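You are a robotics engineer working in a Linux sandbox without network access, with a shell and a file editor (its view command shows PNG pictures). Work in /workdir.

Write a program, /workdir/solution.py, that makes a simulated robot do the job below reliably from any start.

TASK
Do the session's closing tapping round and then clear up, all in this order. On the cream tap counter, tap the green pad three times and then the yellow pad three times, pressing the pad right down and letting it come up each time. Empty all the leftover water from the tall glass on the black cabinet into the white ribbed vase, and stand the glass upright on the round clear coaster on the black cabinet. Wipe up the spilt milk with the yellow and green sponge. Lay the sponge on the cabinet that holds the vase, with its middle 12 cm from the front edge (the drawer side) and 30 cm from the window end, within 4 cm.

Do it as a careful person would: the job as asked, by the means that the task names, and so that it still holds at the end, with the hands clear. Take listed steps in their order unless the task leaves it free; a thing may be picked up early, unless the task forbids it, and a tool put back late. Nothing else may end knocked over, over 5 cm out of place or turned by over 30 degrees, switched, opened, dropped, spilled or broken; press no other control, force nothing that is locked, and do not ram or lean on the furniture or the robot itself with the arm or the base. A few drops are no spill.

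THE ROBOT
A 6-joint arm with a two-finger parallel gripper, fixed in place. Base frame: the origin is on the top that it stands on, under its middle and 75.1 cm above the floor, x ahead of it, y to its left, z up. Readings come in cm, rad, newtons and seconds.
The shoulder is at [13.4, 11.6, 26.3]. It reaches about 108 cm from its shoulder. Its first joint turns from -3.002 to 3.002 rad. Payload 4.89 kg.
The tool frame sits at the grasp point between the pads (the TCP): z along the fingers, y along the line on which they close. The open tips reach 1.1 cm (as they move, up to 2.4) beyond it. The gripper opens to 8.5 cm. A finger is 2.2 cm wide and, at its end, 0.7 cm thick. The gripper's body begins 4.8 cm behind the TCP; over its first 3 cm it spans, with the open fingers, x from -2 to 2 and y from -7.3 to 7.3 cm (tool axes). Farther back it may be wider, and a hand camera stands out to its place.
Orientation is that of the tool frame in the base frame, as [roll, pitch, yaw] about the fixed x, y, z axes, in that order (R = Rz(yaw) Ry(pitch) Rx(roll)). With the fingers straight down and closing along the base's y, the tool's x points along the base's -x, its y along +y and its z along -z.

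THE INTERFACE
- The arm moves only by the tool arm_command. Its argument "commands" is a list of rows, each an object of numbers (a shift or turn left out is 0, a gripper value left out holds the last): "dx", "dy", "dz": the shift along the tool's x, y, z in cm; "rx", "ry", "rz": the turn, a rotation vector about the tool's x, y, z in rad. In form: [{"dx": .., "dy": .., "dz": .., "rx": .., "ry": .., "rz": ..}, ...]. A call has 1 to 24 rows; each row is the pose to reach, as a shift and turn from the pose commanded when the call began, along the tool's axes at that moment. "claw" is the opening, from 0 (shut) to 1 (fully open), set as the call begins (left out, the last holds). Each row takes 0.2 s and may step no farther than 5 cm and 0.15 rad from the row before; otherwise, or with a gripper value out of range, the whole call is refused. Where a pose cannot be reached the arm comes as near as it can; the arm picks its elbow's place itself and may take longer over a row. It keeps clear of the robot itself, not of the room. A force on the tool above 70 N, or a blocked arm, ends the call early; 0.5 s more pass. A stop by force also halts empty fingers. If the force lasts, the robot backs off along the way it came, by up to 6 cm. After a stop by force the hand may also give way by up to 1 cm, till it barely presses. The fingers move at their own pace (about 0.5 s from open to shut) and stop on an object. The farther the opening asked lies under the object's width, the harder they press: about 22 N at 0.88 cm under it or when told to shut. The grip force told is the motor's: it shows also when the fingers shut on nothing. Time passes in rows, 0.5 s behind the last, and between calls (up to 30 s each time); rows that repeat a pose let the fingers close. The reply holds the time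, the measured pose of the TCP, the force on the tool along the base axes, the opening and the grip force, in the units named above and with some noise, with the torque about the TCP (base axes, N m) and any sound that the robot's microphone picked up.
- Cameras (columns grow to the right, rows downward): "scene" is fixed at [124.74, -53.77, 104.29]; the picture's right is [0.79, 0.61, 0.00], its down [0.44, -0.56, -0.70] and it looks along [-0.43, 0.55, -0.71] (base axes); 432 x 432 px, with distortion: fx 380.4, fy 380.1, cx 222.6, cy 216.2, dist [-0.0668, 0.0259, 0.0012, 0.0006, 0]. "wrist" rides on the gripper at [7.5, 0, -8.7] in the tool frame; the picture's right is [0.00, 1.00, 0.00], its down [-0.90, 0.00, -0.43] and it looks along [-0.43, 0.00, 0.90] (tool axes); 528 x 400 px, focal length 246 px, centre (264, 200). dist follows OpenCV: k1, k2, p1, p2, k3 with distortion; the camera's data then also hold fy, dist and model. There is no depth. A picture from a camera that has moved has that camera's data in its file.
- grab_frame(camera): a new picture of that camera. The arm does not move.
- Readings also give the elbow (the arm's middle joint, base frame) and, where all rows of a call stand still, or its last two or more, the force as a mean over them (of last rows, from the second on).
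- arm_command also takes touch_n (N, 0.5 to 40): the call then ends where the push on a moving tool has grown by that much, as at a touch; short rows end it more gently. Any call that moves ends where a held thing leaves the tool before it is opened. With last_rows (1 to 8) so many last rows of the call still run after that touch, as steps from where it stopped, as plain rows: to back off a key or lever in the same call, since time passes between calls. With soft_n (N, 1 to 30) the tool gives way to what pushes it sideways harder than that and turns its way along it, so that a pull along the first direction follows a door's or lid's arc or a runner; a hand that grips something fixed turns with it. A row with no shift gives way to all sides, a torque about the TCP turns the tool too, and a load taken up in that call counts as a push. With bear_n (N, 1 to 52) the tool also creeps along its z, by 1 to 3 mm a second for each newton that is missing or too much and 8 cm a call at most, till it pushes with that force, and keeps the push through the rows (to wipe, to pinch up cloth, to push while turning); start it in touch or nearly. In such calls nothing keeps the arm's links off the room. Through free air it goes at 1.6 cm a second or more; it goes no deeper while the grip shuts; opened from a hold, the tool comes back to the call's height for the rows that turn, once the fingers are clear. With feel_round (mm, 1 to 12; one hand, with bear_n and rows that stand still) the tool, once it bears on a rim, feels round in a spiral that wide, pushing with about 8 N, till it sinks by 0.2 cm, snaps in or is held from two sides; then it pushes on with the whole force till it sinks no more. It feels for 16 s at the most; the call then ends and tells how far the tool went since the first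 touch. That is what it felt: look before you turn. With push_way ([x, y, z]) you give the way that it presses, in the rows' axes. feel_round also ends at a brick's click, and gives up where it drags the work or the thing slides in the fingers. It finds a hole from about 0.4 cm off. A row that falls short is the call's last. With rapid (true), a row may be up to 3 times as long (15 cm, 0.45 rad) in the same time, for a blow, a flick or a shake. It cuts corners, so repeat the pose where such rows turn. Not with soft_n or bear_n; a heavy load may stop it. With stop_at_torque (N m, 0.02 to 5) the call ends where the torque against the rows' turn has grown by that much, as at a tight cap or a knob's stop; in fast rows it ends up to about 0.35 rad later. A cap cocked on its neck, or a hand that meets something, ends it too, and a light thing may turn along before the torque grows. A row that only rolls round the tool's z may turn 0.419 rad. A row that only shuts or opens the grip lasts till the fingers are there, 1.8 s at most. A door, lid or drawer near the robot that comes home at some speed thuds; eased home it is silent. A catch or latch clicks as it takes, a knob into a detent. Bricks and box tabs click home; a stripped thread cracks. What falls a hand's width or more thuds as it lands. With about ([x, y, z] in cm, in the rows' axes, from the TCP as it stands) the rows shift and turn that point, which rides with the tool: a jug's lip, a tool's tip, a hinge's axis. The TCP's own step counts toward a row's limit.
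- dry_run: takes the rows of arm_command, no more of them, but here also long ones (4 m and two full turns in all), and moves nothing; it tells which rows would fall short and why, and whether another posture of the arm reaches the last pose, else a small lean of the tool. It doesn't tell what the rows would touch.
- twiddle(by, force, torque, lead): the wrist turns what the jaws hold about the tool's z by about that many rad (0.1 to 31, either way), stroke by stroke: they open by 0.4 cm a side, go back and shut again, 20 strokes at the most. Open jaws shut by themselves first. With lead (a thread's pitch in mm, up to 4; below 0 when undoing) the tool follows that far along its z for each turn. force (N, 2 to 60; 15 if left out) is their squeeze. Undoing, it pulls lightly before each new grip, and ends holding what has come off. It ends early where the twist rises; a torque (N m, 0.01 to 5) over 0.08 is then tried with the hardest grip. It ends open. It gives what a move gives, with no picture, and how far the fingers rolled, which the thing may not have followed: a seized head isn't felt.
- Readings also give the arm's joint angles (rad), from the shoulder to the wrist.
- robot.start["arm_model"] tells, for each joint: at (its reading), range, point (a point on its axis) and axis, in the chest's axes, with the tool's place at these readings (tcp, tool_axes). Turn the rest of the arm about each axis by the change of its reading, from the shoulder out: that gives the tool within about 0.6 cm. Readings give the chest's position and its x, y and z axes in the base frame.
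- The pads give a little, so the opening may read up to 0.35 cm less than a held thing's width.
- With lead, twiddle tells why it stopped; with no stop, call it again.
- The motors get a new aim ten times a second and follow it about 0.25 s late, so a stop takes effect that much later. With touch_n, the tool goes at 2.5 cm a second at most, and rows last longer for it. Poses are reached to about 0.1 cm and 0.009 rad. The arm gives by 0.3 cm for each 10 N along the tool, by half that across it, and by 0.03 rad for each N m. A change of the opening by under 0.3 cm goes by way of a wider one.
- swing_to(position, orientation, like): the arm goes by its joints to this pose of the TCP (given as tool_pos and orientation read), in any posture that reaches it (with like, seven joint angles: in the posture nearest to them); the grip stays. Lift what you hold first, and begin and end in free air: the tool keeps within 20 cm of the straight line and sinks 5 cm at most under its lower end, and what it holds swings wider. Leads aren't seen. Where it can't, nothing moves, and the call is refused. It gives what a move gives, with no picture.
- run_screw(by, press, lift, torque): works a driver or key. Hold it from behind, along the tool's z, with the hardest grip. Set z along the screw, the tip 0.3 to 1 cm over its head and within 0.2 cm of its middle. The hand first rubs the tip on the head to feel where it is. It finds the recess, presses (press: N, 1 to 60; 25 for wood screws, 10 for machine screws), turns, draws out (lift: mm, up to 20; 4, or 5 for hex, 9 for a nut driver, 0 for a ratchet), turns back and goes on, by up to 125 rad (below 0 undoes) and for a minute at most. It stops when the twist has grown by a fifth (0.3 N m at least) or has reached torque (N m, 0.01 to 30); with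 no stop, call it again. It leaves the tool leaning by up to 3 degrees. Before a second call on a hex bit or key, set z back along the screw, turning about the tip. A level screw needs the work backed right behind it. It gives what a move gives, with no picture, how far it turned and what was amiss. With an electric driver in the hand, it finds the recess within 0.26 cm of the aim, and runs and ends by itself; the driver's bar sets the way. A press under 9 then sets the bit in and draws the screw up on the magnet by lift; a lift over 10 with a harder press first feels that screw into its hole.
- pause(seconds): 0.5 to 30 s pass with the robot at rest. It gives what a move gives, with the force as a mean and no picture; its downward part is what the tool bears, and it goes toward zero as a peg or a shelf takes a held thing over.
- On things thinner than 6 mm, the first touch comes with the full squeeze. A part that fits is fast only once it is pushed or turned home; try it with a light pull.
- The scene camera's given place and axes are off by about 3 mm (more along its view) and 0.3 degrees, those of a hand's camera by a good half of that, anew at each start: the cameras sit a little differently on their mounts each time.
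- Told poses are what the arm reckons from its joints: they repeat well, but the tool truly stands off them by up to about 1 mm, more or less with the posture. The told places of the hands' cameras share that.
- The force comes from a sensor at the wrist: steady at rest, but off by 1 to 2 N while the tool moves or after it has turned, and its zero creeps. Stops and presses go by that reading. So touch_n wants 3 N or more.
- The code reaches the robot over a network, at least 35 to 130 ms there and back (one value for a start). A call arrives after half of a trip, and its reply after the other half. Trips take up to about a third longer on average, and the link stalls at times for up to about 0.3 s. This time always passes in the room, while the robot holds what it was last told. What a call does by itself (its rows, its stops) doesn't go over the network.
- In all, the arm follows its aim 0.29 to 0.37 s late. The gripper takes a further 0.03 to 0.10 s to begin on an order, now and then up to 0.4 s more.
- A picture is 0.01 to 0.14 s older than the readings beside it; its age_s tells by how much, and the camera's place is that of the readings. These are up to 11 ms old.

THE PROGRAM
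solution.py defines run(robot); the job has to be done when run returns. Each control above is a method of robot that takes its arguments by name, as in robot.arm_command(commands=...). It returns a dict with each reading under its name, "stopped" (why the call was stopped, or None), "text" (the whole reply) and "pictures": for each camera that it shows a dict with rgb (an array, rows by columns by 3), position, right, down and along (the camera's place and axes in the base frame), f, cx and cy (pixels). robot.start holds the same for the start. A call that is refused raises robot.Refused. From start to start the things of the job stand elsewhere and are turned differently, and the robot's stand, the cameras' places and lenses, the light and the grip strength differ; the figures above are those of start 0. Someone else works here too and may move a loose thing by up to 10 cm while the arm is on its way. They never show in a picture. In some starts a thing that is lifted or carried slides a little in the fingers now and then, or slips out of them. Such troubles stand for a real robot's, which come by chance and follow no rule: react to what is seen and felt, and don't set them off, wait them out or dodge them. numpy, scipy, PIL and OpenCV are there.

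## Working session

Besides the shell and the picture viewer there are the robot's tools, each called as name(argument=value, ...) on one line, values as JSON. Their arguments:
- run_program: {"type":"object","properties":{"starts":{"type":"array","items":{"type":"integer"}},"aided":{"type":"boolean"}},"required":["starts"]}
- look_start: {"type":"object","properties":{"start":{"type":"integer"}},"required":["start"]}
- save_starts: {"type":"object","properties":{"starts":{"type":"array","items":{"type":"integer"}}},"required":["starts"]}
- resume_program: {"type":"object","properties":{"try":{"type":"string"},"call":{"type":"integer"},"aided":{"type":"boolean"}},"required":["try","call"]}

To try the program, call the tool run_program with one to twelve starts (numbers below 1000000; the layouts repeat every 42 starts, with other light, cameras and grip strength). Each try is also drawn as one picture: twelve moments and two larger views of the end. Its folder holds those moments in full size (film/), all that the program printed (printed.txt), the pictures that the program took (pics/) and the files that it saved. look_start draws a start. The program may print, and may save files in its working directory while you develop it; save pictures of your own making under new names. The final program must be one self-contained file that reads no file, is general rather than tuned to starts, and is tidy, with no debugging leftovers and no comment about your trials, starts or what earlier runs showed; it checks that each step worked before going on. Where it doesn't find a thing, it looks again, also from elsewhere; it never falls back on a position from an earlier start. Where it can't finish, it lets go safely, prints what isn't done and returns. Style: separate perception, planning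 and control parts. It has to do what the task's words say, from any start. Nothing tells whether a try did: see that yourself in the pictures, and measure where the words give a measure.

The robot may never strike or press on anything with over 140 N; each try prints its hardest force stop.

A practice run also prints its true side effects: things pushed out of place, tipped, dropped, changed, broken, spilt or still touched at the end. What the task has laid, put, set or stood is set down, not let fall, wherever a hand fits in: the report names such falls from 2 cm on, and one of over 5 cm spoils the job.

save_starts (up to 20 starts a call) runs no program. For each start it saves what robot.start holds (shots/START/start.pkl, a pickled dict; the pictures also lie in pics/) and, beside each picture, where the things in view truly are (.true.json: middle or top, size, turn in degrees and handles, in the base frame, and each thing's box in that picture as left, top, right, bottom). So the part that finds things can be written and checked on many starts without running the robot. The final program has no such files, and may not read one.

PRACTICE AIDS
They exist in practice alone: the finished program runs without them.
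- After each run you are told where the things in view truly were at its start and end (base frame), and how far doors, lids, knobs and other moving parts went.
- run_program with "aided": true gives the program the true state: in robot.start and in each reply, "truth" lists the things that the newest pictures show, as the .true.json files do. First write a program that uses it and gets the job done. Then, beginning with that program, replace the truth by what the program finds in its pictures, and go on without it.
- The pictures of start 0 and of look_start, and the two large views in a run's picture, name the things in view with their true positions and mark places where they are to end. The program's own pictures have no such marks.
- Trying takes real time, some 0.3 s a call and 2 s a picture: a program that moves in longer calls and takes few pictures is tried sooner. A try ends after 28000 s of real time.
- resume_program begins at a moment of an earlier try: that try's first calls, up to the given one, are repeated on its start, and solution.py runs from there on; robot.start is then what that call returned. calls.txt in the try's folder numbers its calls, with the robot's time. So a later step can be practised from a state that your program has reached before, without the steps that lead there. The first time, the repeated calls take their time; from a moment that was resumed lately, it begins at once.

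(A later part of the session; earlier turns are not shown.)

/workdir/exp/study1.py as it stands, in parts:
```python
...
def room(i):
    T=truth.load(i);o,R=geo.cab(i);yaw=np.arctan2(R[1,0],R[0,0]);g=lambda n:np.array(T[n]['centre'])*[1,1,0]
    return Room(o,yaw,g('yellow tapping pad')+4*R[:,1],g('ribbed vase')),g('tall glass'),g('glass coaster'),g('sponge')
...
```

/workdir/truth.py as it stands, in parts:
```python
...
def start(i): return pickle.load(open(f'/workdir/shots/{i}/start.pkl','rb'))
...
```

View /workdir/tmp/a.png

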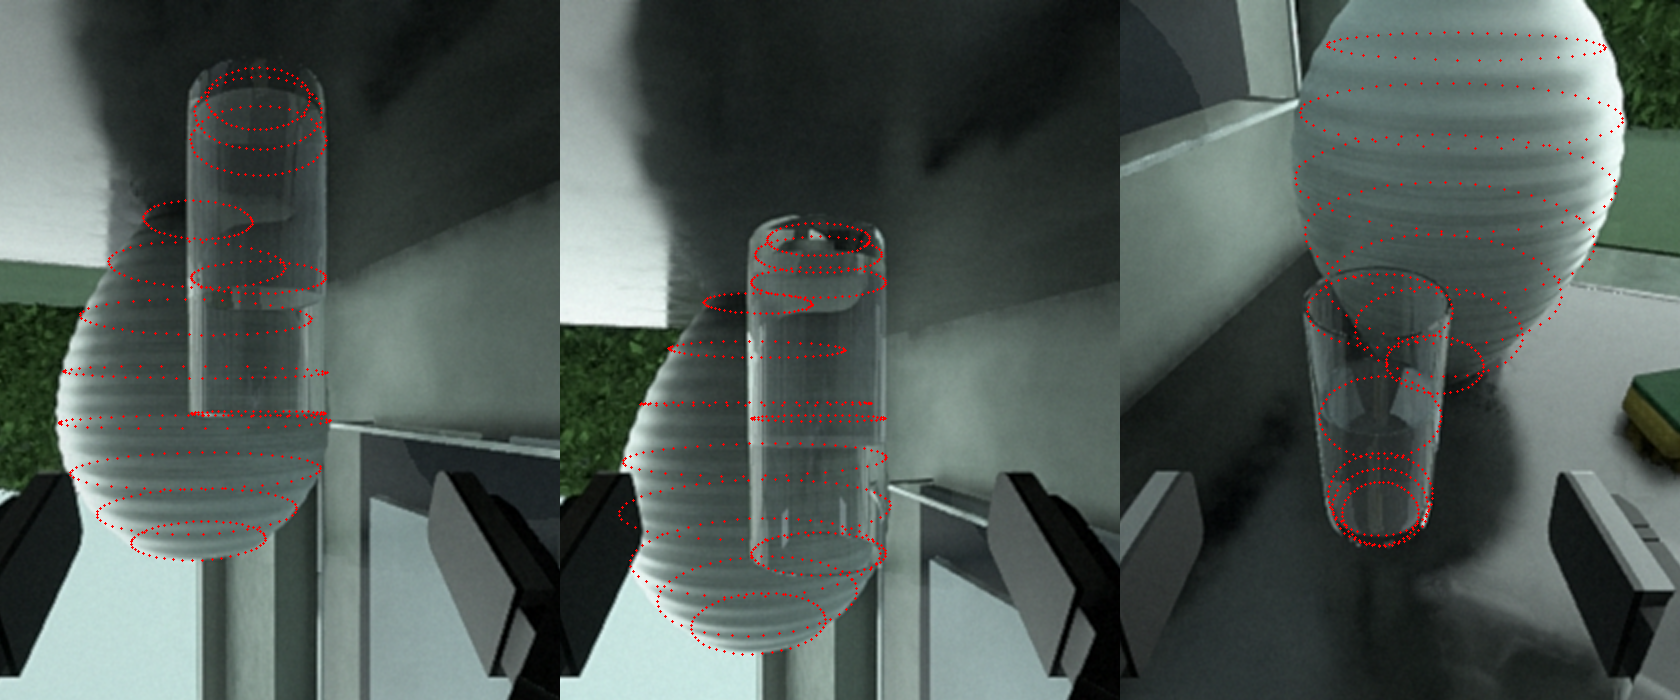

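```bash
mkdir -p /workdir/src; cd /workdir/src; cat > p0_head.py <<'E'
"""Closing round at the black cabinet: tap the counter, empty the glass into the vase,
stand it on the coaster, wipe up the milk and lay the sponge in its place.

Lengths are in cm, angles in rad, forces in N. Poses are 4 x 4 matrices in the base frame;
the geometry helpers work on whole stacks of them at once.

Parts: shapes, geometry, perception, planning, control, the job.
"""
import itertools
from dataclasses import dataclass, field

import cv2
import numpy as np
from scipy import ndimage, optimize
from scipy.sparse.csgraph import dijkstra
from scipy.spatial.transform import Rotation

# ======================================================================================
# Shapes of the things and of the furniture
# ======================================================================================

PAD_PITCH, PAD_RADIUS, PAD_TOP, PAD_TRAVEL = 7.0, 1.9, 4.9, 0.6
COUNTER_HALF, COUNTER_TOP = np.array([11.0, 7.5]), 3.6
PAD_PLACES = {"green": (-PAD_PITCH, -4.0), "yellow": (0.0, -4.0), "red": (PAD_PITCH, -4.0)}
DIAL_PLACE, DIAL_STEP = (-4.7, 2.8), np.radians(12.15)

GLASS_RADIUS, GLASS_HEIGHT = 3.4, 15.8
COASTER_RADIUS, COASTER_HEIGHT = 4.55, 0.85
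VASE_HEIGHT, VASE_MOUTH = 27.2, 4.8
VASE_OUTLINE = np.array([[0, 0], [4.8, 0], [7.6, 4], [9.7, 8.5], [11.0, 13], [11.3, 17], [10.5, 21],
                         [8.5, 24.5], [5.8, 27.3], [0, 27.3]])
SPONGE_HALF, SPONGE_HEIGHT = np.array([4.5, 3.0]), 3.2

# The cabinet's frame has its origin at the front corner on the window end:
# x runs along the front edge towards the window, y towards the wall.
CABINET_LENGTH, CABINET_DEPTH = 92.0, 53.4
PICTURE_CASE = (np.array([-101.0, 47.3, 18.2]), np.array([-13.0, 70.0, 300.0]))
SPONGE_GOAL = np.array([-30.0, 12.0, 0.0])


class Unfinished(Exception):
    """A step of the job cannot be done."""


# ======================================================================================
# Geometry
# ======================================================================================

X, Y, Z = np.eye(3)


def dot(a, b):
    return (a * b).sum(-1)


def norm(v):
    return np.linalg.norm(v, axis=-1)


def unit(v):
    return v / norm(v)[..., None]


def heading(angle):
    angle = np.asarray(angle, float)
    return np.stack([np.cos(angle), np.sin(angle), np.zeros_like(angle)], -1)


def bearing(v):
    return np.arctan2(v[..., 1], v[..., 0])


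def wrap(angle, period=2 * np.pi):
    return (angle + period / 2) % period - period / 2


def flat(point):
    return point * [1.0, 1.0, 0.0]


def shift(v):
    v = np.asarray(v, float)
    pose = np.tile(np.eye(4), v.shape[:-1] + (1, 1))
    pose[..., :3, 3] = v
    return pose


def turn(axis, angle):
    """Turn about the x (0), y (1) or z (2) axis."""
    angle = np.asarray(angle, float)
    pose = np.tile(np.eye(4), angle.shape + (1, 1))
    i, j = (axis + 1) % 3, (axis + 2) % 3
    pose[..., i, i] = pose[..., j, j] = np.cos(angle)
    pose[..., j, i] = np.sin(angle)
    pose[..., i, j] = -np.sin(angle)
    return pose


def stance(point, yaw):
    """Pose of something upright."""
    return shift(point) @ turn(2, yaw)


def pointing(azimuth, pitch, roll=0.0):
    """Tool axes with the fingers `pitch` below the level; roll 0 has the camera underneath."""
    return turn(2, azimuth) @ turn(1, np.pi / 2 + np.asarray(pitch)) @ turn(2, roll)


def origin(pose):
    return pose[..., :3, 3]


def yaw_of(pose):
    return bearing(pose[..., :3, 0])


def inverse(pose):
    return np.linalg.inv(pose)


def placed(pose, points):
    """Points given in the pose's frame, in the frame outside it."""
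    points = np.asarray(points, float)
    if points.ndim == 1:
        return pose[..., :3, :3] @ points + origin(pose)
    return points @ np.swapaxes(pose[..., :3, :3], -1, -2) + origin(pose)[..., None, :]


def turn_between(a, b):
    """Rotation vector from pose a to pose b, in a's axes."""
    return Rotation.from_matrix(np.swapaxes(a[..., :3, :3], -1, -2) @ b[..., :3, :3]).as_rotvec()


def blend(a, b, share):
    """Poses on the straight way from a to b."""
    share = np.asarray(share, float)[..., None]
    pose = shift(origin(a) + share * (origin(b) - origin(a)))
    pose[..., :3, :3] = a[:3, :3] @ Rotation.from_rotvec(share * turn_between(a, b)).as_matrix()
    return pose


def ring(radius, height, count):
    return radius * heading(np.arange(count) * 2 * np.pi / count) + height * Z


def grid(*values):
    """Every combination of the values, as one flat array for each of them."""
    return [axis.ravel() for axis in np.meshgrid(*values, indexing="ij")]
E
cat > p2_plan.py <<'E'


# ======================================================================================
# Planning
# ======================================================================================

class Kinematics:
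    """Closed-form model of the arm in the posture that it starts in (elbow up)."""

    def __init__(self, start):
        model = start["arm_model"]
        used = [0, 1, 3, 4, 5, 6]
        points = np.array(model["point"])[used]
        self.low, self.high = np.array(model["range"])[used].T
        self.shoulder = np.array(start["chest position"]) + points[0]
        across = np.array(model["axis"][1])
        self.upper = norm(np.cross(points[2] - points[1], across))
        self.fore = norm(np.cross(points[3] - points[2], across))
        self.offset = dot(points[4] - points[0], across)
        fingers = np.array(model["tool_axes"])[:, 2]
        self.knuckle = norm(np.cross(np.array(model["tcp"]) - points[4], fingers))
        self.hand = dot(np.array(model["tcp"]) - points[4], fingers)

    def solve(self, pose):
        """Joint angles, and the slack (about cm) to the arm's limits: below 0 it is out of reach."""
        side, fingers = pose[..., :3, 0], pose[..., :3, 2]
        wrist = origin(pose) - self.hand * fingers - self.shoulder
        radius = norm(wrist[..., :2])
        swing = bearing(wrist) - np.arcsin(np.minimum(1.0, self.offset / radius))
        out, across = heading(swing), heading(swing + np.pi / 2)
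        lean = np.arctan2(-fingers[..., 2], dot(fingers, out))
        knuckle = np.sin(lean)[..., None] * out + np.cos(lean)[..., None] * Z
        end = wrist - self.knuckle * knuckle
        ahead, up = dot(end, out), end[..., 2]
        span = np.hypot(ahead, up)
        bend = (span ** 2 - self.upper ** 2 - self.fore ** 2) / (2 * self.upper * self.fore)
        elbow = np.arccos(np.clip(bend, -1, 1))
        lift = np.arctan2(ahead, up) - np.arctan2(self.fore * np.sin(elbow),
                                                  self.upper + self.fore * np.cos(elbow))
        middle = (self.low[3] + self.high[3]) / 2
        joints = np.stack([swing, lift, elbow, middle + wrap(lift + elbow + np.pi / 2 - lean - middle),
                           np.arccos(np.clip(dot(fingers, across), -1, 1)),
                           np.arctan2(dot(side, np.cross(knuckle, fingers)), -dot(side, knuckle))], -1)
        slack = np.minimum.reduce([20 * np.minimum(joints - self.low + [0, 0, 1, 0, 0, 0],
                                                   self.high - joints).min(-1),
                                   3 * (self.upper + self.fore - span),
                                   20 * (np.sin(joints[..., 4]) - 0.15), radius - self.offset - 2])
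        return joints, slack

    def links(self, joints):
        """Elbow, forearm's end and wrist, and the directions across the arm, of the knuckle and fingers."""
        out, across = heading(joints[..., 0]), heading(joints[..., 0] + np.pi / 2)

        def leaning(angle):
            return np.sin(angle)[..., None] * out + np.cos(angle)[..., None] * Z

        fore = joints[..., 1] + joints[..., 2]
        lean = fore - joints[..., 3] + np.pi / 2
        elbow = self.shoulder + self.upper * leaning(joints[..., 1])
        end = elbow + self.fore * leaning(fore)
        knuckle = leaning(lean)
        fingers = np.cos(joints[..., 4:5]) * across + np.sin(joints[..., 4:5]) * leaning(lean + np.pi / 2)
        return elbow, end, end + self.offset * across + self.knuckle * knuckle, across, knuckle, fingers

    def pose(self, joints):
        _, _, wrist, _, knuckle, fingers = self.links(joints)
        side = -np.cos(joints[..., 5:]) * knuckle + np.sin(joints[..., 5:]) * np.cross(knuckle, fingers)
        pose = shift(wrist + self.hand * fingers)
        pose[..., :3, :3] = np.stack([side, np.cross(fingers, side), fingers], -1)
        return pose

    def spheres(self, joints):
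        """Centres and radii of spheres that cover the upper arm, the forearm and the wrist."""
        elbow, end, wrist, across, knuckle, fingers = self.links(joints)
        upper = [(self.shoulder + share * (elbow - self.shoulder) + 14 * across, 5.6)
                 for share in np.arange(0, 1, 0.2)] + [(elbow + 15 * across, 6.5)]
        fore = [(elbow + across, 6.0)] + [(elbow + share * (end - elbow) + across, 4.4)
                                          for share in np.arange(0.2, 0.9, 0.2)]
        housing = [(end - across, 6.0), (end + 6 * across, 5.5), (wrist - 11.5 * knuckle, 5.2),
                   (wrist - 5 * knuckle, 4.4), (wrist - 1.5 * fingers, 4.9)]
        return [(np.stack([centre for centre, _ in group], -2), np.array([radius for _, radius in group]))
                for group in (upper, fore, housing)]


# Spheres (x, y, z, radius) in the tool frame.
HAND = np.array([[0, 0, -20, 4.4], [0, 0, -16, 4.3], [0, 0, -12, 4.2], [0, 0, -9, 3.9],
                 [-4.3, 0, -9.7, 2.9], [8.2, 0, -10, 2.6], [5, 0, -11.5, 1.5]]
                + [[0, side * y, z, radius] for side in (1, -1)
                   for y, z, radius in ((4.9, -6.3, 2.4), (4.9, -3.2, 1.8))])
FINGERTIPS = np.array([[0, 4.3, 0, 1.4], [0, -4.3, 0, 1.4]])
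# The same for what is held, in its own frame.
GLASS_SPHERES = np.vstack([[[0, 0, z, GLASS_RADIUS] for z in (3.4, 6.4, 9.4, 12.4)]]
                          + [np.c_[ring(GLASS_RADIUS, z, 12), np.zeros(12)] for z in (0, GLASS_HEIGHT)])
SPONGE_SPHERES = np.array([[x, y, 1.6, 1.8] for x in (-3, 0, 3) for y in (-1.6, 1.6)])

CAMERA_PLACE, CAMERA_TILT = np.array([7.5, 0.0, -8.7]), np.radians(25.5)
SHUT_TIP = 2.4
STAND = (np.array([-25.0, -26.0, 0.0]), np.array([16.0, 15.0, 10.5]))


def box_distance(points, low, high):
    beyond = np.maximum(low - points, points - high)
    return norm(np.maximum(beyond, 0)) + np.minimum(beyond.max(-1), 0)


def round_distance(points, centre, outline):
    """Distance to an upright, round and convex body with this (radius, height) outline."""
    section = np.stack([norm(points[..., :2] - centre[:2]), points[..., 2]], -1)
    normals = unit(np.diff(outline, axis=0)[:, ::-1] * [1, -1])
    return (section @ normals.T - dot(normals, outline[:-1])).max(-1)


def cylinder(radius, height):
    return np.array([[0, 0], [radius, 0], [radius, height], [0, height]])


@dataclass
class Layout:
    """Where everything was last seen. What is in the hand or not yet found is None."""
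    cabinet: np.ndarray = None
    counter: np.ndarray = None
    sponge: np.ndarray = None
    vase: np.ndarray = None
    glass: np.ndarray = None
    coaster: np.ndarray = None
    milk: np.ndarray = field(default_factory=lambda: np.zeros((0, 3)))


class Planner:
    """Chooses grips, viewpoints and ways that keep the arm clear of the room."""

    def __init__(self, kinematics, layout):
        self.arm, self.layout = kinematics, layout
        self.random = np.random.default_rng(0)

    # ---- clearance ----

    def distance(self, points, ignore=()):
        """Distance of points to the walls and to the things, the cabinet's top left aside."""
        layout = self.layout
        local = placed(inverse(layout.cabinet), points)
        found = [CABINET_DEPTH - local[..., 1], 1.0 - local[..., 0], box_distance(local, *PICTURE_CASE),
                 box_distance(points, *STAND), round_distance(points, self.arm.shoulder, cylinder(7.0, 33.0))]
        for name, half, top in (("counter", COUNTER_HALF, PAD_TOP), ("sponge", SPONGE_HALF, SPONGE_HEIGHT)):
            if name not in ignore and getattr(layout, name) is not None:
                inside = placed(inverse(getattr(layout, name)), points)
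                found.append(box_distance(inside, np.r_[-half, -9], np.r_[half, top]))
        for name, outline in (("vase", VASE_OUTLINE), ("glass", cylinder(GLASS_RADIUS, GLASS_HEIGHT)),
                              ("coaster", cylinder(COASTER_RADIUS, COASTER_HEIGHT))):
            if name not in ignore and getattr(layout, name) is not None:
                found.append(round_distance(points, getattr(layout, name), outline))
        return np.minimum.reduce(found)

    def margin(self, pose, load=None, ignore=(), low=False):
        """Least room (cm) that the arm, the hand and its load have in each pose.

        `load` holds spheres in the tool frame. The hand may come near the things in `ignore`,
        and with `low` the fingers and the load may come down to the cabinet's top.
        """
        joints, slack = self.arm.solve(pose)
        (upper, upper_r), (fore, fore_r), (housing, housing_r) = self.arm.spheres(joints)
        tips = FINGERTIPS if load is None else np.vstack([FINGERTIPS, load])
        hand, hand_r = placed(pose, np.vstack([HAND, tips])[:, :3]), np.r_[HAND[:, 3], tips[:, 3]]
        links, links_r = np.concatenate([upper[..., 1:, :], fore, housing], -2), np.r_[upper_r[1:], fore_r, housing_r]
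        grounded = len(HAND) if low else len(hand_r)

        def apart(a, a_r, b, b_r):
            return (norm(a[..., :, None, :] - b[..., None, :, :]) - a_r[:, None] - b_r).min((-1, -2))

        return np.minimum.reduce([
            slack,
            (np.minimum(self.distance(links), links[..., 2]) - links_r).min(-1),
            (self.distance(hand, ignore) - hand_r).min(-1),
            (hand[..., :grounded, 2] - hand_r[:grounded]).min(-1),
            apart(housing, housing_r, upper, upper_r) + 2.0,
            apart(hand, hand_r, upper, upper_r),
            apart(hand[..., 2:, :], hand_r[2:], fore, fore_r) + 1.0])

    def path_margin(self, poses, *args, **kwargs):
        """Least margin along ways (first axis); a jump of the joints spoils a way."""
        jump = np.abs(np.diff(self.arm.solve(poses)[0], axis=0)).max((0, -1)) > 1.2
        return self.margin(poses, *args, **kwargs).min(0) - 100 * jump

    # ---- ways ----

    def connect(self, start, goal, pose_of, weights, spread, load, ignore=(), low=False):
        """Poses from start to goal, by a lazily checked roadmap in the space that pose_of maps."""
        def margin(values):
            return self.margin(pose_of(values), load, ignore, low)

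        def between(a, b):
            return np.linspace(a, b, int(norm((b - a) * weights) / 1.5) + 3)

        ends = np.array([start, goal])
        end_margin = margin(ends)
        for wanted in (3.0, 1.5, 0.5):
            def clear(values):
                near_ends = end_margin - 0.4 + 0.15 * np.maximum(norm((values[:, None] - ends) * weights) - 4, 0)
                return margin(values) >= np.minimum(wanted, near_ends.min(1))

            share = np.clip(self.random.uniform(-0.4, 1.4, (500, 1)), 0, 1)
            scatter = self.random.normal(size=(500, len(start))) * self.random.uniform(0.1, 1.3, (500, 1))
            samples = start + share * (goal - start) + scatter * spread
            nodes = np.vstack([ends, samples[clear(samples)][:150]])
            cost = norm((nodes[:, None] - nodes) * weights) + 6.0
            checked = set()
            for _ in range(250):
                length, before = dijkstra(cost, indices=1, return_predecessors=True)
                if length[0] > 1e5:
                    break
                chain = [0]
                while chain[-1] != 1:
                    chain.append(before[chain[-1]])
                edges = list(zip(chain, chain[1:]))
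                for a, b in edges:
                    if (a, b) not in checked and not clear(between(nodes[a], nodes[b])).all():
                        cost[a, b] = cost[b, a] = 1e6
                        break
                    checked.add((a, b))
                else:
                    return [pose_of(between(nodes[a], nodes[b])) for a, b in edges]
        raise Unfinished("there is no clear way for the arm")

    def free_way(self, start, goal, load=None):
        """Legs of a way on which the hand may turn as it likes."""
        return self.connect(self.arm.solve(start)[0], self.arm.solve(goal)[0], self.arm.pose,
                            np.array([60, 60, 45, 25, 25, 10]), np.array([0.3, 0.3, 0.3, 0.4, 0.4, 0.4]), load)

    def upright_way(self, start, goal, grip, load):
        """Legs of a way on which the held thing stays upright; start and goal are its poses."""
        def values(pose):
            return np.r_[origin(pose), facing + wrap(yaw_of(pose) - facing)]

        facing = yaw_of(self.layout.cabinet) + np.pi / 4
        return self.connect(values(start), values(goal), lambda v: stance(v[..., :3], v[..., 3]) @ grip,
                            np.array([1, 1, 1, 20]), np.array([9, 9, 9, 0.4]), load)

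    # ---- the glass ----

    @staticmethod
    def carried(spheres, grip):
        """A thing's spheres in the tool frame; `grip` is the tool's pose in the thing's frame."""
        return np.c_[placed(inverse(grip), spheres[:, :3]), spheres[:, 3]]

    def side_azimuths(self):
        return yaw_of(self.layout.cabinet) + np.radians(np.arange(-30.0, 146.0, 5.0))

    def side_margin(self, foot, grip, ignore):
        """Margin of each azimuth for bringing the open hand to a glass that stands at `foot`."""
        back = np.array([0.0, 3.0, 6.0, 9.0, 12.0])[:, None, None] * X
        poses = stance(foot, self.side_azimuths()) @ shift(-back) @ grip
        return self.path_margin(poses, ignore=ignore)

    def best_azimuth(self, margin):
        """Of the azimuths with ample margin, the one nearest to facing the wall at a slant."""
        azimuths = self.side_azimuths()
        liking = np.minimum(margin, 4.0) - 0.6 * np.abs(azimuths - yaw_of(self.layout.cabinet) - 1.3)
        return azimuths[liking.argmax()], margin[liking.argmax()]

    def glass_grip(self):
        """Grip and azimuth for the glass that also serve at the vase and at the coaster."""
        layout, choices = self.layout, []
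        for height, pitch, liking in ((9.5, 24, 1.0), (10.5, 24, 0.6), (11.5, 24, 0.2), (12.0, 30, 0.0)):
            grip = shift([-0.2, 0, height]) @ pointing(0.0, np.radians(pitch), np.pi)
            azimuth, pick = self.best_azimuth(self.side_margin(layout.glass, grip, ("glass",)))
            place = self.side_margin(layout.coaster + COASTER_HEIGHT * Z, grip, ("glass",)).max()
            least = min(pick, place, self.pour(grip)[2] + 0.5, 2.0)
            choices.append((least + liking, least, grip, azimuth))
            if least >= 2.0:
                break
        _, least, grip, azimuth = max(choices, key=lambda choice: choice[0])
        if least < 0:
            raise Unfinished("no grip on the glass reaches both the vase and the coaster")
        return grip, azimuth

    def pour_poses(self, tilt, way, first, last, rise, short):
        """Poses of the glass while it tips towards `way`, with its lip over the vase's mouth.

        The lip lies at the angle `first` from the fingers' direction when the water starts and at
        `last` in the end; it is `rise` over the mouth and `short` nearer to the robot.
        """
        tilt = tilt[:, None]
        degrees = np.degrees(tilt)
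        inward = unit(flat(self.arm.shoulder - self.layout.vase))
        away = np.interp(degrees, [0, 20, 35, 48], [1, 0.62, 0.25, 0])[..., None]
        height = VASE_HEIGHT + rise + np.interp(degrees, [0, 48, 62, 80], [3.5, 2.0, 0.8, 0])
        lip = (self.layout.vase - 1.6 * heading(way) + short[:, None] * inward + height[..., None] * Z
               + away * (12 * inward - 5 * heading(way)))
        spin = first + (last - first) * np.interp(degrees, [48, 115], [0, 1])
        return (stance(lip, way) @ turn(1, tilt) @ shift([-GLASS_RADIUS, 0, -GLASS_HEIGHT]) @ turn(2, -spin))

    def pour(self, grip):
        """Tilts, the glass's pose at each of them, and the margin of the best way to pour."""
        way, first, change, rise, short = grid(
            yaw_of(self.layout.cabinet) + np.radians([70, 85, 100, 110, 120]), np.radians([50, 60, 70, 80, 90]),
            np.radians([-25, -12, 0, 12]), [3.2, 4.2], [0.0, 0.8, 1.6])
        values = np.array([way, first, first + change, rise, short])
        load = self.carried(GLASS_SPHERES, grip)
        poses = self.pour_poses(np.radians([0, 25, 48, 65, 85, 100, 115]), *values)
        margin = self.path_margin(poses @ grip, load, ("glass",))
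        liking = np.minimum(margin, 1.6) - 0.35 * short - 0.15 * rise - 0.5 * np.abs(first + change / 3 - np.pi / 2)
        best = liking.argmax()
        tilts = np.radians(np.arange(0.0, 116.0))
        return tilts, self.pour_poses(tilts, *values[:, [best]])[:, 0], margin[best]
E
cat > ../exp/study2.py <<'E'
import sys,time;sys.path[:0]=['/workdir']
exec(open('/workdir/src/p0_head.py').read()+open('/workdir/src/p2_plan.py').read())
import truth,geo
def layout(i):
    T=truth.load(i);o,R=geo.cab(i);yaw=np.arctan2(R[1,0],R[0,0]);g=lambda n:np.array(T[n]['centre'])*[1,1,0]
    k=np.array(T['sponge']['corners'])[:,:2];e=[k[1]-k[0],k[2]-k[1]];d=max(e,key=np.linalg.norm)
    return Layout(cabinet=stance(o+R@[46,-26,0],yaw),counter=stance(g('yellow tapping pad')+4*R[:,1],yaw),vase=g('ribbed vase'),glass=g('tall glass'),coaster=g('glass coaster'),sponge=stance(g('sponge'),bearing(d)))
if __name__=='__main__':
  for i in range(42):
    s=truth.start(i);K=Kinematics(s);L=layout(i);P=Planner(K,L)
    if i==0: print(vars(K))
    t=time.time();grip,az=P.glass_grip();t=time.time()-t
    tl,ps,m=P.pour(grip);q,sl=K.solve(ps@grip)
    pick=P.best_azimuth(P.side_margin(L.glass,grip,('glass',)));pl=P.best_azimuth(P.side_margin(L.coaster+.85*Z,grip,('glass',)))
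    lip=placed(ps[90],[0,0,15.8])-L.vase
    print(i,'h',grip[2,3],'pick %.0f %.1f place %.0f %.1f'%(np.degrees(pick[0]-yaw_of(L.cabinet)),pick[1],np.degrees(pl[0]-yaw_of(L.cabinet)),pl[1]),'pour %.1f'%m,'lip',lip.round(1),'way %.0f az0 %.0f'%(np.degrees(bearing(ps[90,:3,2])-yaw_of(L.cabinet)),np.degrees(yaw_of(ps[0])-yaw_of(L.cabinet))),'elbow %.2f q6 %.2f %.2f q5 %.2f'%(q[:,2].min(),q[:,5].min(),q[:,5].max(),q[:,4].min()),'%.1fs'%t)
E
cd ..; python3 exp/study2.py
```

```text
{'low': array([-2.96706, -1.65806,  0.03491, -1.15192, -2.96706, -3.05433]), 'high': array([2.96706, 1.95477, 2.86234, 4.76475, 2.96706, 3.05433]), 'shoulder': array([5.98e+00, 1.00e-02, 2.63e+01]), 'upper': np.float64(42.50810407923977), 'fore': np.float64(39.20280754836995), 'offset': np.float64(13.396953), 'knuckle': np.float64(10.021126525959646), 'hand': np.float64(24.199589999999997)}
0 h 9.5 pick 65 3.0 place 60 2.1 pour 1.3 lip [-0.9 -1.7 34.8] way 85 az0 35 elbow 0.50 q6 1.20 2.65 q5 0.76 0.9s
1 h 9.5 pick 95 3.3 place 70 2.6 pour 1.6 lip [-1.7 -1.8 34.8] way 85 az0 35 elbow 0.56 q6 1.18 2.60 q5 0.71 0.2s
2 h 9.5 pick 80 3.0 place 65 2.3 pour 1.3 lip [-0.9 -1.7 34.8] way 85 az0 35 elbow 0.53 q6 1.20 2.65 q5 0.76 0.9s
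3 h 9.5 pick 70 3.1 place 120 3.3 pour 1.6 lip [-1.7 -1.8 34.8] way 85 az0 35 elbow 0.50 q6 1.18 2.60 q5 0.71 0.2s
4 h 9.5 pick 125 3.2 place 75 1.8 pour 1.3 lip [-0.9 -1.7 34.8] way 85 az0 35 elbow 0.69 q6 1.21 2.64 q5 0.75 0.9s
5 h 9.5 pick 75 2.9 place 125 3.2 pour 1.3 lip [-0.9 -1.7 34.8] way 85 az0 35 elbow 0.64 q6 1.21 2.64 q5 0.75 0.9s
6 h 9.5 pick 65 2.3 place 75 1.7 pour 1.6 lip [-1.7 -1.8 34.8] way 85 az0 35 elbow 1.18 q6 1.18 2.52 q5 0.66 0.2s
7 h 9.5 pick 140 3.1 place 75 1.7 pour 1.3 lip [-0.9 -1.7 34.8] way 85 az0 35 elbow 0.53 q6 1.20 2.65 q5 0.76 0.9s
8 h 9.5 pick 130 3.0 place 65 2.3 pour 1.7 lip [-1.7 -1.8 34.8] way 85 az0 35 elbow 0.91 q6 1.18 2.56 q5 0.68 0.2s
9 h 10.5 pick 110 3.3 place 65 2.3 pour 0.7 lip [-1.  -1.8 34.8] way 110 az0 40 elbow 0.22 q6 1.02 2.60 q5 0.71 0.9s
10 h 10.5 pick 125 3.3 place 145 2.7 pour 0.7 lip [-1.  -1.8 34.8] way 110 az0 40 elbow 0.17 q6 1.02 2.60 q5 0.71 0.9s
11 h 9.5 pick 100 3.4 place 45 2.6 pour 0.9 lip [ 0.3 -1.6 34.8] way 100 az0 50 elbow 0.66 q6 1.08 2.28 q5 0.53 0.9s
12 h 9.5 pick 115 3.1 place 145 2.7 pour 0.9 lip [ 0.3 -1.6 34.8] way 100 az0 50 elbow 1.12 q6 1.07 2.18 q5 0.50 0.9s
13 h 9.5 pick 110 3.4 place 70 2.6 pour 0.7 lip [-1.  -1.8 34.8] way 110 az0 50 elbow 0.19 q6 1.06 2.37 q5 0.57 0.9s
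14 h 9.5 pick 100 3.4 place 75 2.7 pour 1.3 lip [-0.9 -1.7 34.8] way 85 az0 35 elbow 0.63 q6 1.21 2.65 q5 0.75 0.9s
15 h 9.5 pick 65 2.5 place 55 2.5 pour 1.3 lip [-0.9 -1.7 34.8] way 85 az0 35 elbow 0.80 q6 1.21 2.63 q5 0.74 0.9s
16 h 9.5 pick 75 2.9 place 140 3.1 pour 1.3 lip [-0.9 -1.7 34.8] way 85 az0 35 elbow 0.66 q6 1.21 2.64 q5 0.75 0.9s
17 h 9.5 pick 105 3.3 place 80 2.6 pour 1.5 lip [-1.3 -1.9 34.8] way 100 az0 50 elbow 0.46 q6 1.09 2.34 q5 0.56 0.2s
18 h 9.5 pick 130 3.3 place 125 3.2 pour 1.3 lip [-0.9 -1.7 34.8] way 85 az0 35 elbow 0.54 q6 1.20 2.65 q5 0.76 0.9s
19 h 9.5 pick 135 3.2 place 135 3.1 pour 1.3 lip [-1.8 -0.5 34.8] way 85 az0 35 elbow 0.67 q6 1.16 2.55 q5 0.67 0.9s
20 h 9.5 pick 70 2.4 place 125 3.2 pour 1.3 lip [-0.9 -1.7 34.8] way 85 az0 35 elbow 0.56 q6 1.20 2.64 q5 0.75 0.9s
21 h 9.5 pick 135 3.0 place 65 2.1 pour 1.5 lip [-1.3 -1.9 34.8] way 100 az0 50 elbow 1.05 q6 1.10 2.30 q5 0.54 0.2s
22 h 9.5 pick 135 3.2 place 115 3.0 pour 1.6 lip [-1.7 -1.8 34.8] way 85 az0 35 elbow 0.98 q6 1.18 2.56 q5 0.68 0.2s
23 h 9.5 pick 110 3.2 place 75 1.7 pour 1.3 lip [-0.9 -1.7 34.8] way 85 az0 35 elbow 0.82 q6 1.21 2.63 q5 0.73 0.9s
24 h 9.5 pick 130 2.9 place 65 2.0 pour 1.3 lip [-0.9 -1.8 34.8] way 85 az0 35 elbow 1.11 q6 1.22 2.60 q5 0.71 0.9s
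25 h 9.5 pick 90 3.1 place 75 1.7 pour 1.3 lip [-1.8 -0.5 34.8] way 85 az0 35 elbow 1.00 q6 1.16 2.50 q5 0.64 0.9s
26 h 9.5 pick 75 3.0 place 125 3.2 pour 1.6 lip [-1.7 -1.8 34.8] way 85 az0 35 elbow 0.62 q6 1.18 2.59 q5 0.71 0.2s
27 h 9.5 pick 90 3.1 place 75 2.3 pour 1.5 lip [-1.3 -1.9 34.8] way 100 az0 50 elbow 0.90 q6 1.09 2.31 q5 0.54 0.2s
28 h 9.5 pick 120 3.2 place 60 2.5 pour 1.3 lip [-0.9 -1.7 34.8] way 85 az0 35 elbow 0.66 q6 1.21 2.64 q5 0.75 0.9s
29 h 9.5 pick 130 3.3 place 60 2.6 pour 1.5 lip [-1.3 -1.8 34.8] way 100 az0 50 elbow 0.49 q6 1.08 2.32 q5 0.55 0.2s
30 h 9.5 pick 125 3.3 place 85 1.9 pour 1.3 lip [-0.9 -1.7 34.8] way 85 az0 35 elbow 0.28 q6 1.20 2.66 q5 0.77 0.8s
31 h 9.5 pick 105 3.0 place 75 1.7 pour 1.6 lip [-1.7 -1.8 34.8] way 85 az0 35 elbow 0.97 q6 1.18 2.56 q5 0.68 0.2s
32 h 9.5 pick 135 3.3 place 60 2.7 pour 1.5 lip [-1.3 -1.9 34.8] way 100 az0 50 elbow 0.80 q6 1.09 2.34 q5 0.55 0.2s
33 h 9.5 pick 145 3.1 place 115 3.2 pour 1.3 lip [-0.9 -1.7 34.8] way 85 az0 35 elbow 0.57 q6 1.21 2.65 q5 0.76 0.9s
34 h 9.5 pick 110 3.4 place 115 2.6 pour 1.5 lip [-1.3 -1.8 34.8] way 100 az0 50 elbow 0.24 q6 1.09 2.35 q5 0.56 0.2s
35 h 9.5 pick 75 1.7 place 80 1.6 pour 1.6 lip [-1.7 -1.8 34.8] way 85 az0 35 elbow 1.04 q6 1.18 2.55 q5 0.67 0.9s
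36 h 9.5 pick 130 3.0 place 125 3.2 pour 1.3 lip [-0.9 -1.7 34.8] way 85 az0 35 elbow 0.76 q6 1.21 2.64 q5 0.74 0.9s
37 h 9.5 pick 80 2.7 place 120 3.2 pour 1.3 lip [-1.3 -1.7 34.8] way 100 az0 50 elbow 1.28 q6 1.06 2.02 q5 0.46 0.9s
38 h 9.5 pick 125 3.2 place 125 2.4 pour 1.3 lip [-0.9 -1.7 34.8] way 85 az0 35 elbow 0.80 q6 1.21 2.63 q5 0.74 0.9s
39 h 9.5 pick 140 3.2 place 60 2.6 pour 1.6 lip [-1.3 -1.9 34.8] way 100 az0 50 elbow 1.22 q6 1.10 2.26 q5 0.52 0.2s
40 h 9.5 pick 105 3.4 place 75 2.7 pour 0.7 lip [-1.  -1.8 34.8] way 110 az0 50 elbow 0.20 q6 1.06 2.37 q5 0.57 0.9s
41 h 9.5 pick 120 3.2 place 145 2.8 pour 1.7 lip [-2.5 -0.1 34.8] way 85 az0 35 elbow 0.74 q6 1.18 2.59 q5 0.71 0.2s
```

```bash
cd /workdir/src; cat >> p2_plan.py <<'E'

    # ---- the sponge ----

    def sponge_margin(self, spots, grip, yaws, ignore=("sponge",)):
        """Margin of each yaw for working with the held sponge at all of these spots."""
        lifts = np.array([0.0, 5.0])[:, None, None, None] * Z
        poses = stance(np.asarray(spots)[:, None] + lifts, yaws) @ grip
        return self.margin(poses, self.carried(SPONGE_SPHERES, grip), ignore, low=True).min((0, 1))

    def sponge_yaw(self, spots, grip):
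        """The yaw for those spots that has ample margin and points most nearly away from the robot."""
        offsets = np.radians(np.arange(-180.0, 180.0, 10.0))
        yaws = bearing(spots[0] - self.arm.shoulder) + offsets
        margin = self.sponge_margin(spots, grip, yaws)
        best = (np.minimum(margin, 2.5) - 0.3 * np.abs(offsets)).argmax()
        return yaws[best], margin[best]

    def sponge_grip(self, goal):
        """Tool pose for picking the sponge, the grip once it is square in the fingers, and whether
        that pick is a square one. Far out the hand has to lean and may have to take it askew."""
        flip, along, skew, side, pitch, roll = grid(
            [0, np.pi], [0, -1.2, -2.4], np.radians([0, -10, 10, -20, 20]), np.radians([0, -8, 8, -15, 15]),
            np.radians([90, 78, 68, 58, 48, 40]), [0, np.pi])
        hold = shift(along[:, None] * X + 3.0 * Z)
        picks = (self.layout.sponge @ turn(2, flip) @ hold @ turn(2, skew) @ turn(0, side)
                 @ pointing(0.0, pitch, roll))
        margin = self.path_margin(shift(np.array([0.0, 6.0])[:, None, None] * Z) @ picks, None, ("sponge",), True)
        liking = (np.minimum(margin, 2.0) + 0.2 * along - 2.0 * np.abs(skew) - 4.0 * np.abs(side)
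                  - 0.8 * np.abs(pitch - 1.2) - 100 * (margin < 0.3))
        tried = set()
        for k in np.argsort(-liking):
            if margin[k] < 0.3:
                break
            if (along[k], pitch[k], roll[k]) not in tried:
                grip = hold[k] @ pointing(0.0, pitch[k], roll[k])
                if self.sponge_yaw([goal], grip)[1] > 1.0:
                    return picks[k], grip, abs(skew[k]) + abs(side[k]) < 0.2
                tried.add((along[k], pitch[k], roll[k]))
        raise Unfinished("the sponge is out of reach")

    # ---- viewpoints ----

    def viewpoint(self, target, distance, elevation, azimuth, load=None, off_axis=0.25, swing=1.6):
        """Tool pose, camera on top, that shows the target clear of the fingers from about that side."""
        extra, steeper, aside = grid([0, 4, 8, 14, 22], [0, -0.15, 0.15, -0.3, -0.5], np.linspace(-swing, swing, 17))
        rise, side = elevation + steeper, azimuth + aside
        eye = target + (distance + extra)[:, None] * (np.sin(rise)[:, None] * Z - np.cos(rise)[:, None] * heading(side))
        poses = shift(eye) @ pointing(side, rise - CAMERA_TILT + off_axis, np.pi) @ shift(-CAMERA_PLACE)
        margin = self.margin(poses, load)
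        best = (np.minimum(margin, 3.0) - 0.06 * extra - 1.5 * np.abs(steeper) - 0.6 * np.abs(aside)).argmax()
        return poses[best] if margin[best] > 1.0 else None
E
cat > p3_control.py <<'E'


# ======================================================================================
# Control
# ======================================================================================

class Stopped(Exception):
    """A move ended before its last row."""


class Arm:
    """Sends poses to the robot as rows and keeps its latest readings."""

    MAX_ROWS = 24
    FAST, CARRY, CAREFUL = (4.6, 0.11), (2.6, 0.07), (1.2, 0.04)      # top cm and rad per row

    def __init__(self, robot):
        self.robot = robot
        self.read(robot.start)

    def read(self, reply):
        self.pose = shift(reply["tool_pos"])
        self.pose[:3, :3] = Rotation.from_euler("xyz", reply["orientation"]).as_matrix()
        self.force = np.array(reply["force"])
        self.gap = reply["finger_gap"]
        self.stopped = reply["stopped"]

    def send(self, poses, **options):
        """One call through these poses. Tells whether it ran to its end."""
        steps = np.c_[placed(inverse(self.pose), origin(poses)), turn_between(self.pose, poses)]
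        rows = [dict(zip(("dx", "dy", "dz", "rx", "ry", "rz"), map(float, step))) for step in steps]
        self.read(self.robot.arm_command(commands=rows, **options))
        return not self.stopped

    def follow(self, poses, pace, **options):
        """Go from here along the poses, easing in and out of every call."""
        poses = np.concatenate([self.pose[None], poses])
        rows = np.maximum(norm(np.diff(origin(poses), axis=0)) / pace[0],
                          norm(turn_between(poses[:-1], poses[1:])) / pace[1])
        progress = np.r_[0.0, np.cumsum(rows + 1e-6)]
        ease = 3
        calls = int(np.ceil(progress[-1] / (self.MAX_ROWS - ease - 1)))
        for begin, end in itertools.pairwise(np.linspace(0, progress[-1], calls + 1)):
            speed = np.convolve(np.ones(int(np.ceil(end - begin))), np.ones(ease))
            places = np.interp(begin + (end - begin) * np.cumsum(speed) / speed.sum(), progress, range(len(poses)))
            index = np.minimum(places.astype(int), len(poses) - 2)
            if not self.send(np.array([blend(poses[i], poses[i + 1], at - i) for i, at in zip(index, places)]),
                             **options):
                raise Stopped(self.stopped)

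    def travel(self, legs, pace):
        for leg in legs:
            self.follow(leg[1:], pace)

    def move(self, goal, pace=CARRY, **options):
        self.follow(goal[None], pace, **options)

    def move_by(self, offset, pace=CARRY):
        self.move(shift(offset) @ self.pose, pace)

    def feel(self, offset, force, step):
        """Go by the offset, `step` cm a row, till the push has grown by `force`. Tells whether it did."""
        goal = shift(offset) @ self.pose
        count = int(np.ceil(norm(offset) / step))
        poses = blend(self.pose, goal, np.arange(1, count + 1) / count)
        return not all(self.send(poses[i:i + self.MAX_ROWS], touch_n=force) for i in range(0, count, self.MAX_ROWS))

    def rub(self, poses, force):
        """Go through the poses while bearing down with this force."""
        down = (self.pose[:3, :3].T @ -Z).tolist()
        if not self.send(poses, bear_n=force, push_way=down):
            raise Stopped(self.stopped)

    def claw(self, opening):
        self.read(self.robot.arm_command(commands=[{}] * 5, claw=opening))

    def rest(self, seconds):
        self.read(self.robot.pause(seconds=seconds))

    def weight(self):
        """What the tool bears, as a mean at rest."""
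        self.rest(1.5)
        return -self.force[2]

    def picture(self, camera):
        return Picture(self.robot.grab_frame(camera=camera)["pictures"][camera])
E
cat > ../exp/aided.py <<'E'
import pickle
class Picture:
    def __init__(s,d): s.d=d
LOG=[]
def run(robot):
    A=Arm(robot);K=Kinematics(robot.start);L=Layout();P=Planner(K,L);T={}
    def upd(rep):
        for t in rep.get('truth',[]): T[t['name']]=t
    rd=A.read
    def read(rep): rd(rep);upd(rep);A.rep=rep
    A.read=read;read(robot.start)
    def snap(tag,cam='wrist'):
        rep=robot.grab_frame(camera=cam);upd(rep);LOG.append(dict(tag=tag,cam=rep['pictures'][cam],truth=dict(T),pose=A.pose.copy(),gap=A.gap))
    def show(tag): print(tag,'t',A.rep['clock'],origin(A.pose).round(2),'F',A.force,'gap',A.gap,A.stopped or '',[l for l in A.rep['text'].split('\n') if 'sound' in l or 'heard' in l] or '')
    g=lambda n:flat(np.array(T[n]['centre']))
    def sync(*names):
        if 'counter' in names:
            yaw=bearing(g('yellow tapping pad')-g('green tapping pad'));L.counter=stance(g('yellow tapping pad'),yaw)@shift([0,4,0])
        for n,k in (('vase','ribbed vase'),('glass','tall glass'),('coaster','glass coaster')):
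            if n in names:
                if getattr(L,n) is not None and norm(getattr(L,n)-g(k))>1: print('MOVED',n,getattr(L,n),g(k),A.rep['clock'])
                setattr(L,n,g(k))
        if 'sponge' in names:
            k=np.array(T['sponge']['corners'])[:,:2];L.sponge=stance(g('sponge'),bearing(max([k[1]-k[0],k[2]-k[1]],key=np.linalg.norm)))
    def go(pose,load=None): A.travel(P.free_way(A.pose,pose,load),A.FAST)
    def inhand(tag):
        t=T['tall glass'];print(tag,'glass in tool',placed(inverse(A.pose),t['centre']).round(2),'tilt',t['tilt'],{k:v for k,v in t.items() if k not in('name','centre','size','tilt','yaw','box')})
    c=T.get('right cabinet top',{'top':[82.9,13,0],'yaw':0});L.cabinet=stance(c['top'],np.radians(c['yaw']))@shift([46,-26,0]);yaw=yaw_of(L.cabinet)
    sync('counter','vase','glass','coaster','sponge')
    LOG.append(dict(tag='start',cam=robot.start['pictures']['scene'],truth=dict(T),pose=A.pose.copy(),gap=A.gap))
    try:
        for k,(u,v,d,el,az) in enumerate(((-75,27,46,1.25,1.57),(-52,27,46,1.25,1.3),(-28,20,52,1.15,0.8))):
            go(P.viewpoint(placed(L.cabinet,[u,v,0]),d,el,yaw+az));snap(f'survey{k}')
        A.claw(0)
        for name in ('green','yellow'):
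            for k in range(3):
                sync('counter');pad=placed(L.counter,np.r_[PAD_PLACES[name],PAD_TOP]);hover=shift(pad+9*Z)@pointing(yaw-np.pi/2,np.pi/2)
                if k==0: go(hover)
                if k!=1: snap('tap')
                sync('counter');pad=placed(L.counter,np.r_[PAD_PLACES[name],PAD_TOP]);hover=shift(pad+9*Z)@pointing(yaw-np.pi/2,np.pi/2)
                A.move(shift(-6.1*Z)@hover);hit=A.feel(-2.3*Z,7,0.1);show(name);A.move(hover)
        snap('tap');print(T['counter pointer']);A.claw(1)
        sync('glass','vase','coaster');grip,az=P.glass_grip()
        for k in range(3):
            go(stance(L.glass,az)@shift([-12,0,8])@grip);snap('glass_high');old=L.glass;sync('glass')
            if norm(old-L.glass)<2: break
            grip,az=P.glass_grip()
        A.move(stance(L.glass,az)@shift([-8,0,2])@grip);snap('glass_near');sync('glass')
        A.move(stance(L.glass,az)@shift([-6,0,0])@grip);print('touch',A.feel(6*heading(az),4,0.5));w0=A.weight();snap('glass_at');A.claw(0);show('shut');inhand('shut')
        foot=L.glass;L.glass=None;load=P.carried(GLASS_SPHERES,grip)
        A.move_by(1.2*Z,A.CAREFUL);print('weight',A.weight()-w0);snap('held');inhand('lift')
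        sync('vase');tl,ps,m=P.pour(grip)
        A.travel(P.upright_way(A.pose@inverse(grip),ps[0],grip,load),A.CARRY);snap('ready');snap('ready','scene');inhand('ready');w1=A.weight()
        old=L.vase;sync('vase')
        if norm(old-L.vase)>0.5:
            tl,ps,m=P.pour(grip);A.travel(P.upright_way(A.pose@inverse(grip),ps[0],grip,load),A.CARRY)
        A.follow(ps[1:49]@grip,(1.5,0.06));snap('tilt');inhand('48')
        for a,b in ((49,66),(66,80),(80,95),(95,116)):
            A.follow(ps[a:b]@grip,(1,0.02));show(f'pour{b}');inhand(b)
            if b==80: snap('pouring');snap('pouring','scene')
        A.rest(3);show('done');snap('poured');A.follow(ps[::-1][1:]@grip,(2,0.08));print('poured',w1-A.weight());inhand('back');snap('back')
        sync('coaster');az,m=P.best_azimuth(P.side_margin(L.coaster+COASTER_HEIGHT*Z,grip,('glass',)))
        for k in range(3):
            A.travel(P.upright_way(A.pose@inverse(grip),stance(L.coaster+5*Z,az)@shift([-12,0,0]),grip,load),A.CARRY);snap('coaster_near');snap('coaster_near','scene');inhand('near')
            old=L.coaster;sync('coaster')
            if norm(old-L.coaster)<1: break
            az,m=P.best_azimuth(P.side_margin(L.coaster+COASTER_HEIGHT*Z,grip,('glass',)))
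        A.move(stance(L.coaster+1.6*Z,az)@shift([-10,0,0])@grip);A.move(stance(L.coaster+1.6*Z,az)@grip,A.CAREFUL);show('over')
        print(A.feel(-2*Z,3,0.1));show('down');A.claw(1);A.move_by(-8*heading(az),A.CAREFUL);A.move_by(-4*heading(az)+8*Z);snap('placed');sync('glass');print('glass',T['tall glass'],L.coaster)
        goal=placed(L.cabinet,SPONGE_GOAL);milk=placed(L.cabinet,[-46,12,0])
        go(P.viewpoint(milk,28,1.35,yaw+1.3));snap('milk');snap('milk','scene');sync('sponge','vase','counter')
        go(P.viewpoint(origin(L.sponge),24,1.1,yaw+0.6));snap('sponge');sync('sponge')
        for k in range(3):
            pick,grip,square=P.sponge_grip(goal);go(shift(6*Z)@pick);snap('sponge_near');old=L.sponge;sync('sponge')
            if norm(origin(old)-origin(L.sponge))<0.5: break
            print('MOVED sponge')
        print('sponge grip',square,grip.round(2).tolist());print(A.feel(-6*Z,4,0.5));A.claw(0);show('sponge');A.move_by(5*Z);snap('sponge_held');print(T['sponge'],placed(inverse(A.pose),T['sponge']['centre']),origin(inverse(grip)))
        L.sponge=None;load=P.carried(SPONGE_SPHERES,grip);wy,m=P.sponge_yaw([milk+d for d in (0*X,7*X,-7*X,4*Y,-4*Y)],grip);print('wipe yaw',wy,m)
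        F=stance(milk,wy);go(F@shift([-7,-3,4])@grip,load);A.move_by(-3*Z);print(A.feel(-2.5*Z,3,0.15));show('touch');z=A.pose[2,3]-grip[2,3]
        for k,y in enumerate((-3,0,3)):
            xs=np.linspace(-7,7,15)*(-1)**k
            A.rub(F@shift([[x,y,z] for x in xs])@grip,5);show('wipe');z=A.pose[2,3]-grip[2,3];print(T['sponge'])
            snap('wiping','scene')
        A.move_by(5*Z);py,m=P.sponge_yaw([goal],grip);go(stance(goal+4*Z,py)@grip,load);snap('wiped','scene');snap('sponge_held')
        A.move_by(-3*Z);print(A.feel(-2.5*Z,3,0.15));show('lay');A.claw(1);A.move_by(7*Z);sync('sponge')
        go(P.viewpoint(milk,28,1.35,yaw+1.3));snap('end');print(placed(inverse(L.cabinet),g('sponge')))
    finally:
        pickle.dump(LOG,open('log.pkl','wb'))
E
cd ..; cat > exp/study3.py <<'E'
exec(open('/workdir/exp/study2.py').read().split("if __name__")[0])
for i in range(42):
    s=truth.start(i);K=Kinematics(s);L=layout(i);L.glass=L.coaster;P=Planner(K,L);t=time.time()
    try:
        pick,grip,sq=P.sponge_grip(placed(L.cabinet,SPONGE_GOAL));rel=inverse(L.sponge)@pick
        print(i,sq,'along %.1f pitch %.0f roll %d skew %.0f side %.0f'%(grip[0,3],np.degrees(np.arcsin(-grip[2,2])),grip[1,1]<0,np.degrees(np.arcsin(rel[0,1])),np.degrees(np.arcsin(rel[2,1]))),'m %.1f %.1fs'%(P.margin(pick,None,('sponge',),True),time.time()-t),end=' | ' if i%2==0 else '\n')
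    except Unfinished as e: print(i,e)
E
python3 exp/study3.py; cat src/p0_head.py src/p2_plan.py src/p3_control.py exp/aided.py > solution.py
```

```text
0 True along 0.0 pitch 68 roll 0 skew -10 side 0 m 2.7 0.1s | 1 False along 0.0 pitch 48 roll 0 skew -20 side 0 m 2.3 0.1s
2 True along -1.2 pitch 58 roll 1 skew -0 side 0 m 3.3 0.1s | 3 True along 0.0 pitch 58 roll 0 skew -0 side 8 m 2.4 0.1s
4 True along 0.0 pitch 68 roll 1 skew -0 side 0 m 3.3 0.1s | 5 True along 0.0 pitch 58 roll 1 skew 0 side -8 m 2.8 0.1s
6 True along 0.0 pitch 68 roll 0 skew -0 side 0 m 3.4 0.1s | 7 True along -1.2 pitch 58 roll 1 skew -0 side 0 m 3.2 0.1s
8 True along 0.0 pitch 40 roll 1 skew -10 side 0 m 3.0 0.1s | 9 True along 0.0 pitch 58 roll 0 skew -0 side 0 m 3.8 0.1s
10 False along 0.0 pitch 40 roll 1 skew 20 side 8 m 2.5 0.1s | 11 True along 0.0 pitch 48 roll 1 skew 0 side 0 m 2.2 0.1s
12 True along 0.0 pitch 48 roll 1 skew 0 side 0 m 2.7 0.1s | 13 True along 0.0 pitch 58 roll 0 skew 0 side 0 m 3.4 0.1s
14 False along 0.0 pitch 68 roll 0 skew -0 side 15 m 2.6 0.1s | 15 False along 0.0 pitch 78 roll 0 skew -10 side -8 m 2.8 0.1s
16 True along 0.0 pitch 48 roll 0 skew -0 side 0 m 2.3 0.1s | 17 False along 0.0 pitch 48 roll 0 skew -20 side 0 m 2.3 0.1s
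18 False along 0.0 pitch 78 roll 1 skew 0 side -15 m 1.7 0.1s | 19 False along -2.4 pitch 48 roll 1 skew 19 side 15 m 2.2 0.1s
20 False along 0.0 pitch 40 roll 1 skew 20 side 0 m 3.0 0.1s | 21 True along 0.0 pitch 68 roll 0 skew -0 side 0 m 3.5 0.1s
22 True along -1.2 pitch 90 roll 0 skew -0 side -8 m 3.3 0.1s | 23 False along 0.0 pitch 68 roll 1 skew -20 side 0 m 3.1 0.1s
24 True along 0.0 pitch 68 roll 1 skew 0 side 0 m 3.4 0.1s | 25 True along 0.0 pitch 68 roll 0 skew -0 side 0 m 3.4 0.1s
26 True along 0.0 pitch 68 roll 0 skew -0 side 0 m 3.7 0.1s | 27 True along 0.0 pitch 78 roll 0 skew 0 side 0 m 3.2 0.1s
28 True along 0.0 pitch 68 roll 0 skew -0 side 0 m 3.6 0.1s | 29 True along -2.4 pitch 40 roll 1 skew 0 side 0 m 2.9 0.1s
30 True along 0.0 pitch 68 roll 0 skew -0 side 0 m 3.7 0.1s | 31 True along 0.0 pitch 78 roll 1 skew 0 side 0 m 3.4 0.1s
32 True along 0.0 pitch 68 roll 0 skew -10 side 0 m 2.6 0.1s | 33 True along 0.0 pitch 68 roll 0 skew -0 side 0 m 3.6 0.1s
34 False along 0.0 pitch 68 roll 1 skew 10 side -15 m 2.8 0.1s | 35 False along 0.0 pitch 78 roll 1 skew 10 side -8 m 2.4 0.1s
36 True along 0.0 pitch 68 roll 0 skew -10 side 0 m 2.2 0.1s | 37 True along 0.0 pitch 68 roll 0 skew -0 side 0 m 3.6 0.1s
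38 True along 0.0 pitch 68 roll 0 skew -10 side 0 m 3.7 0.1s | 39 True along 0.0 pitch 68 roll 1 skew 0 side 0 m 3.4 0.1s
40 False along -2.4 pitch 48 roll 1 skew 19 side 15 m 1.8 0.1s | 41 True along 0.0 pitch 78 roll 1 skew 0 side 0 m 2.7 0.1s
```

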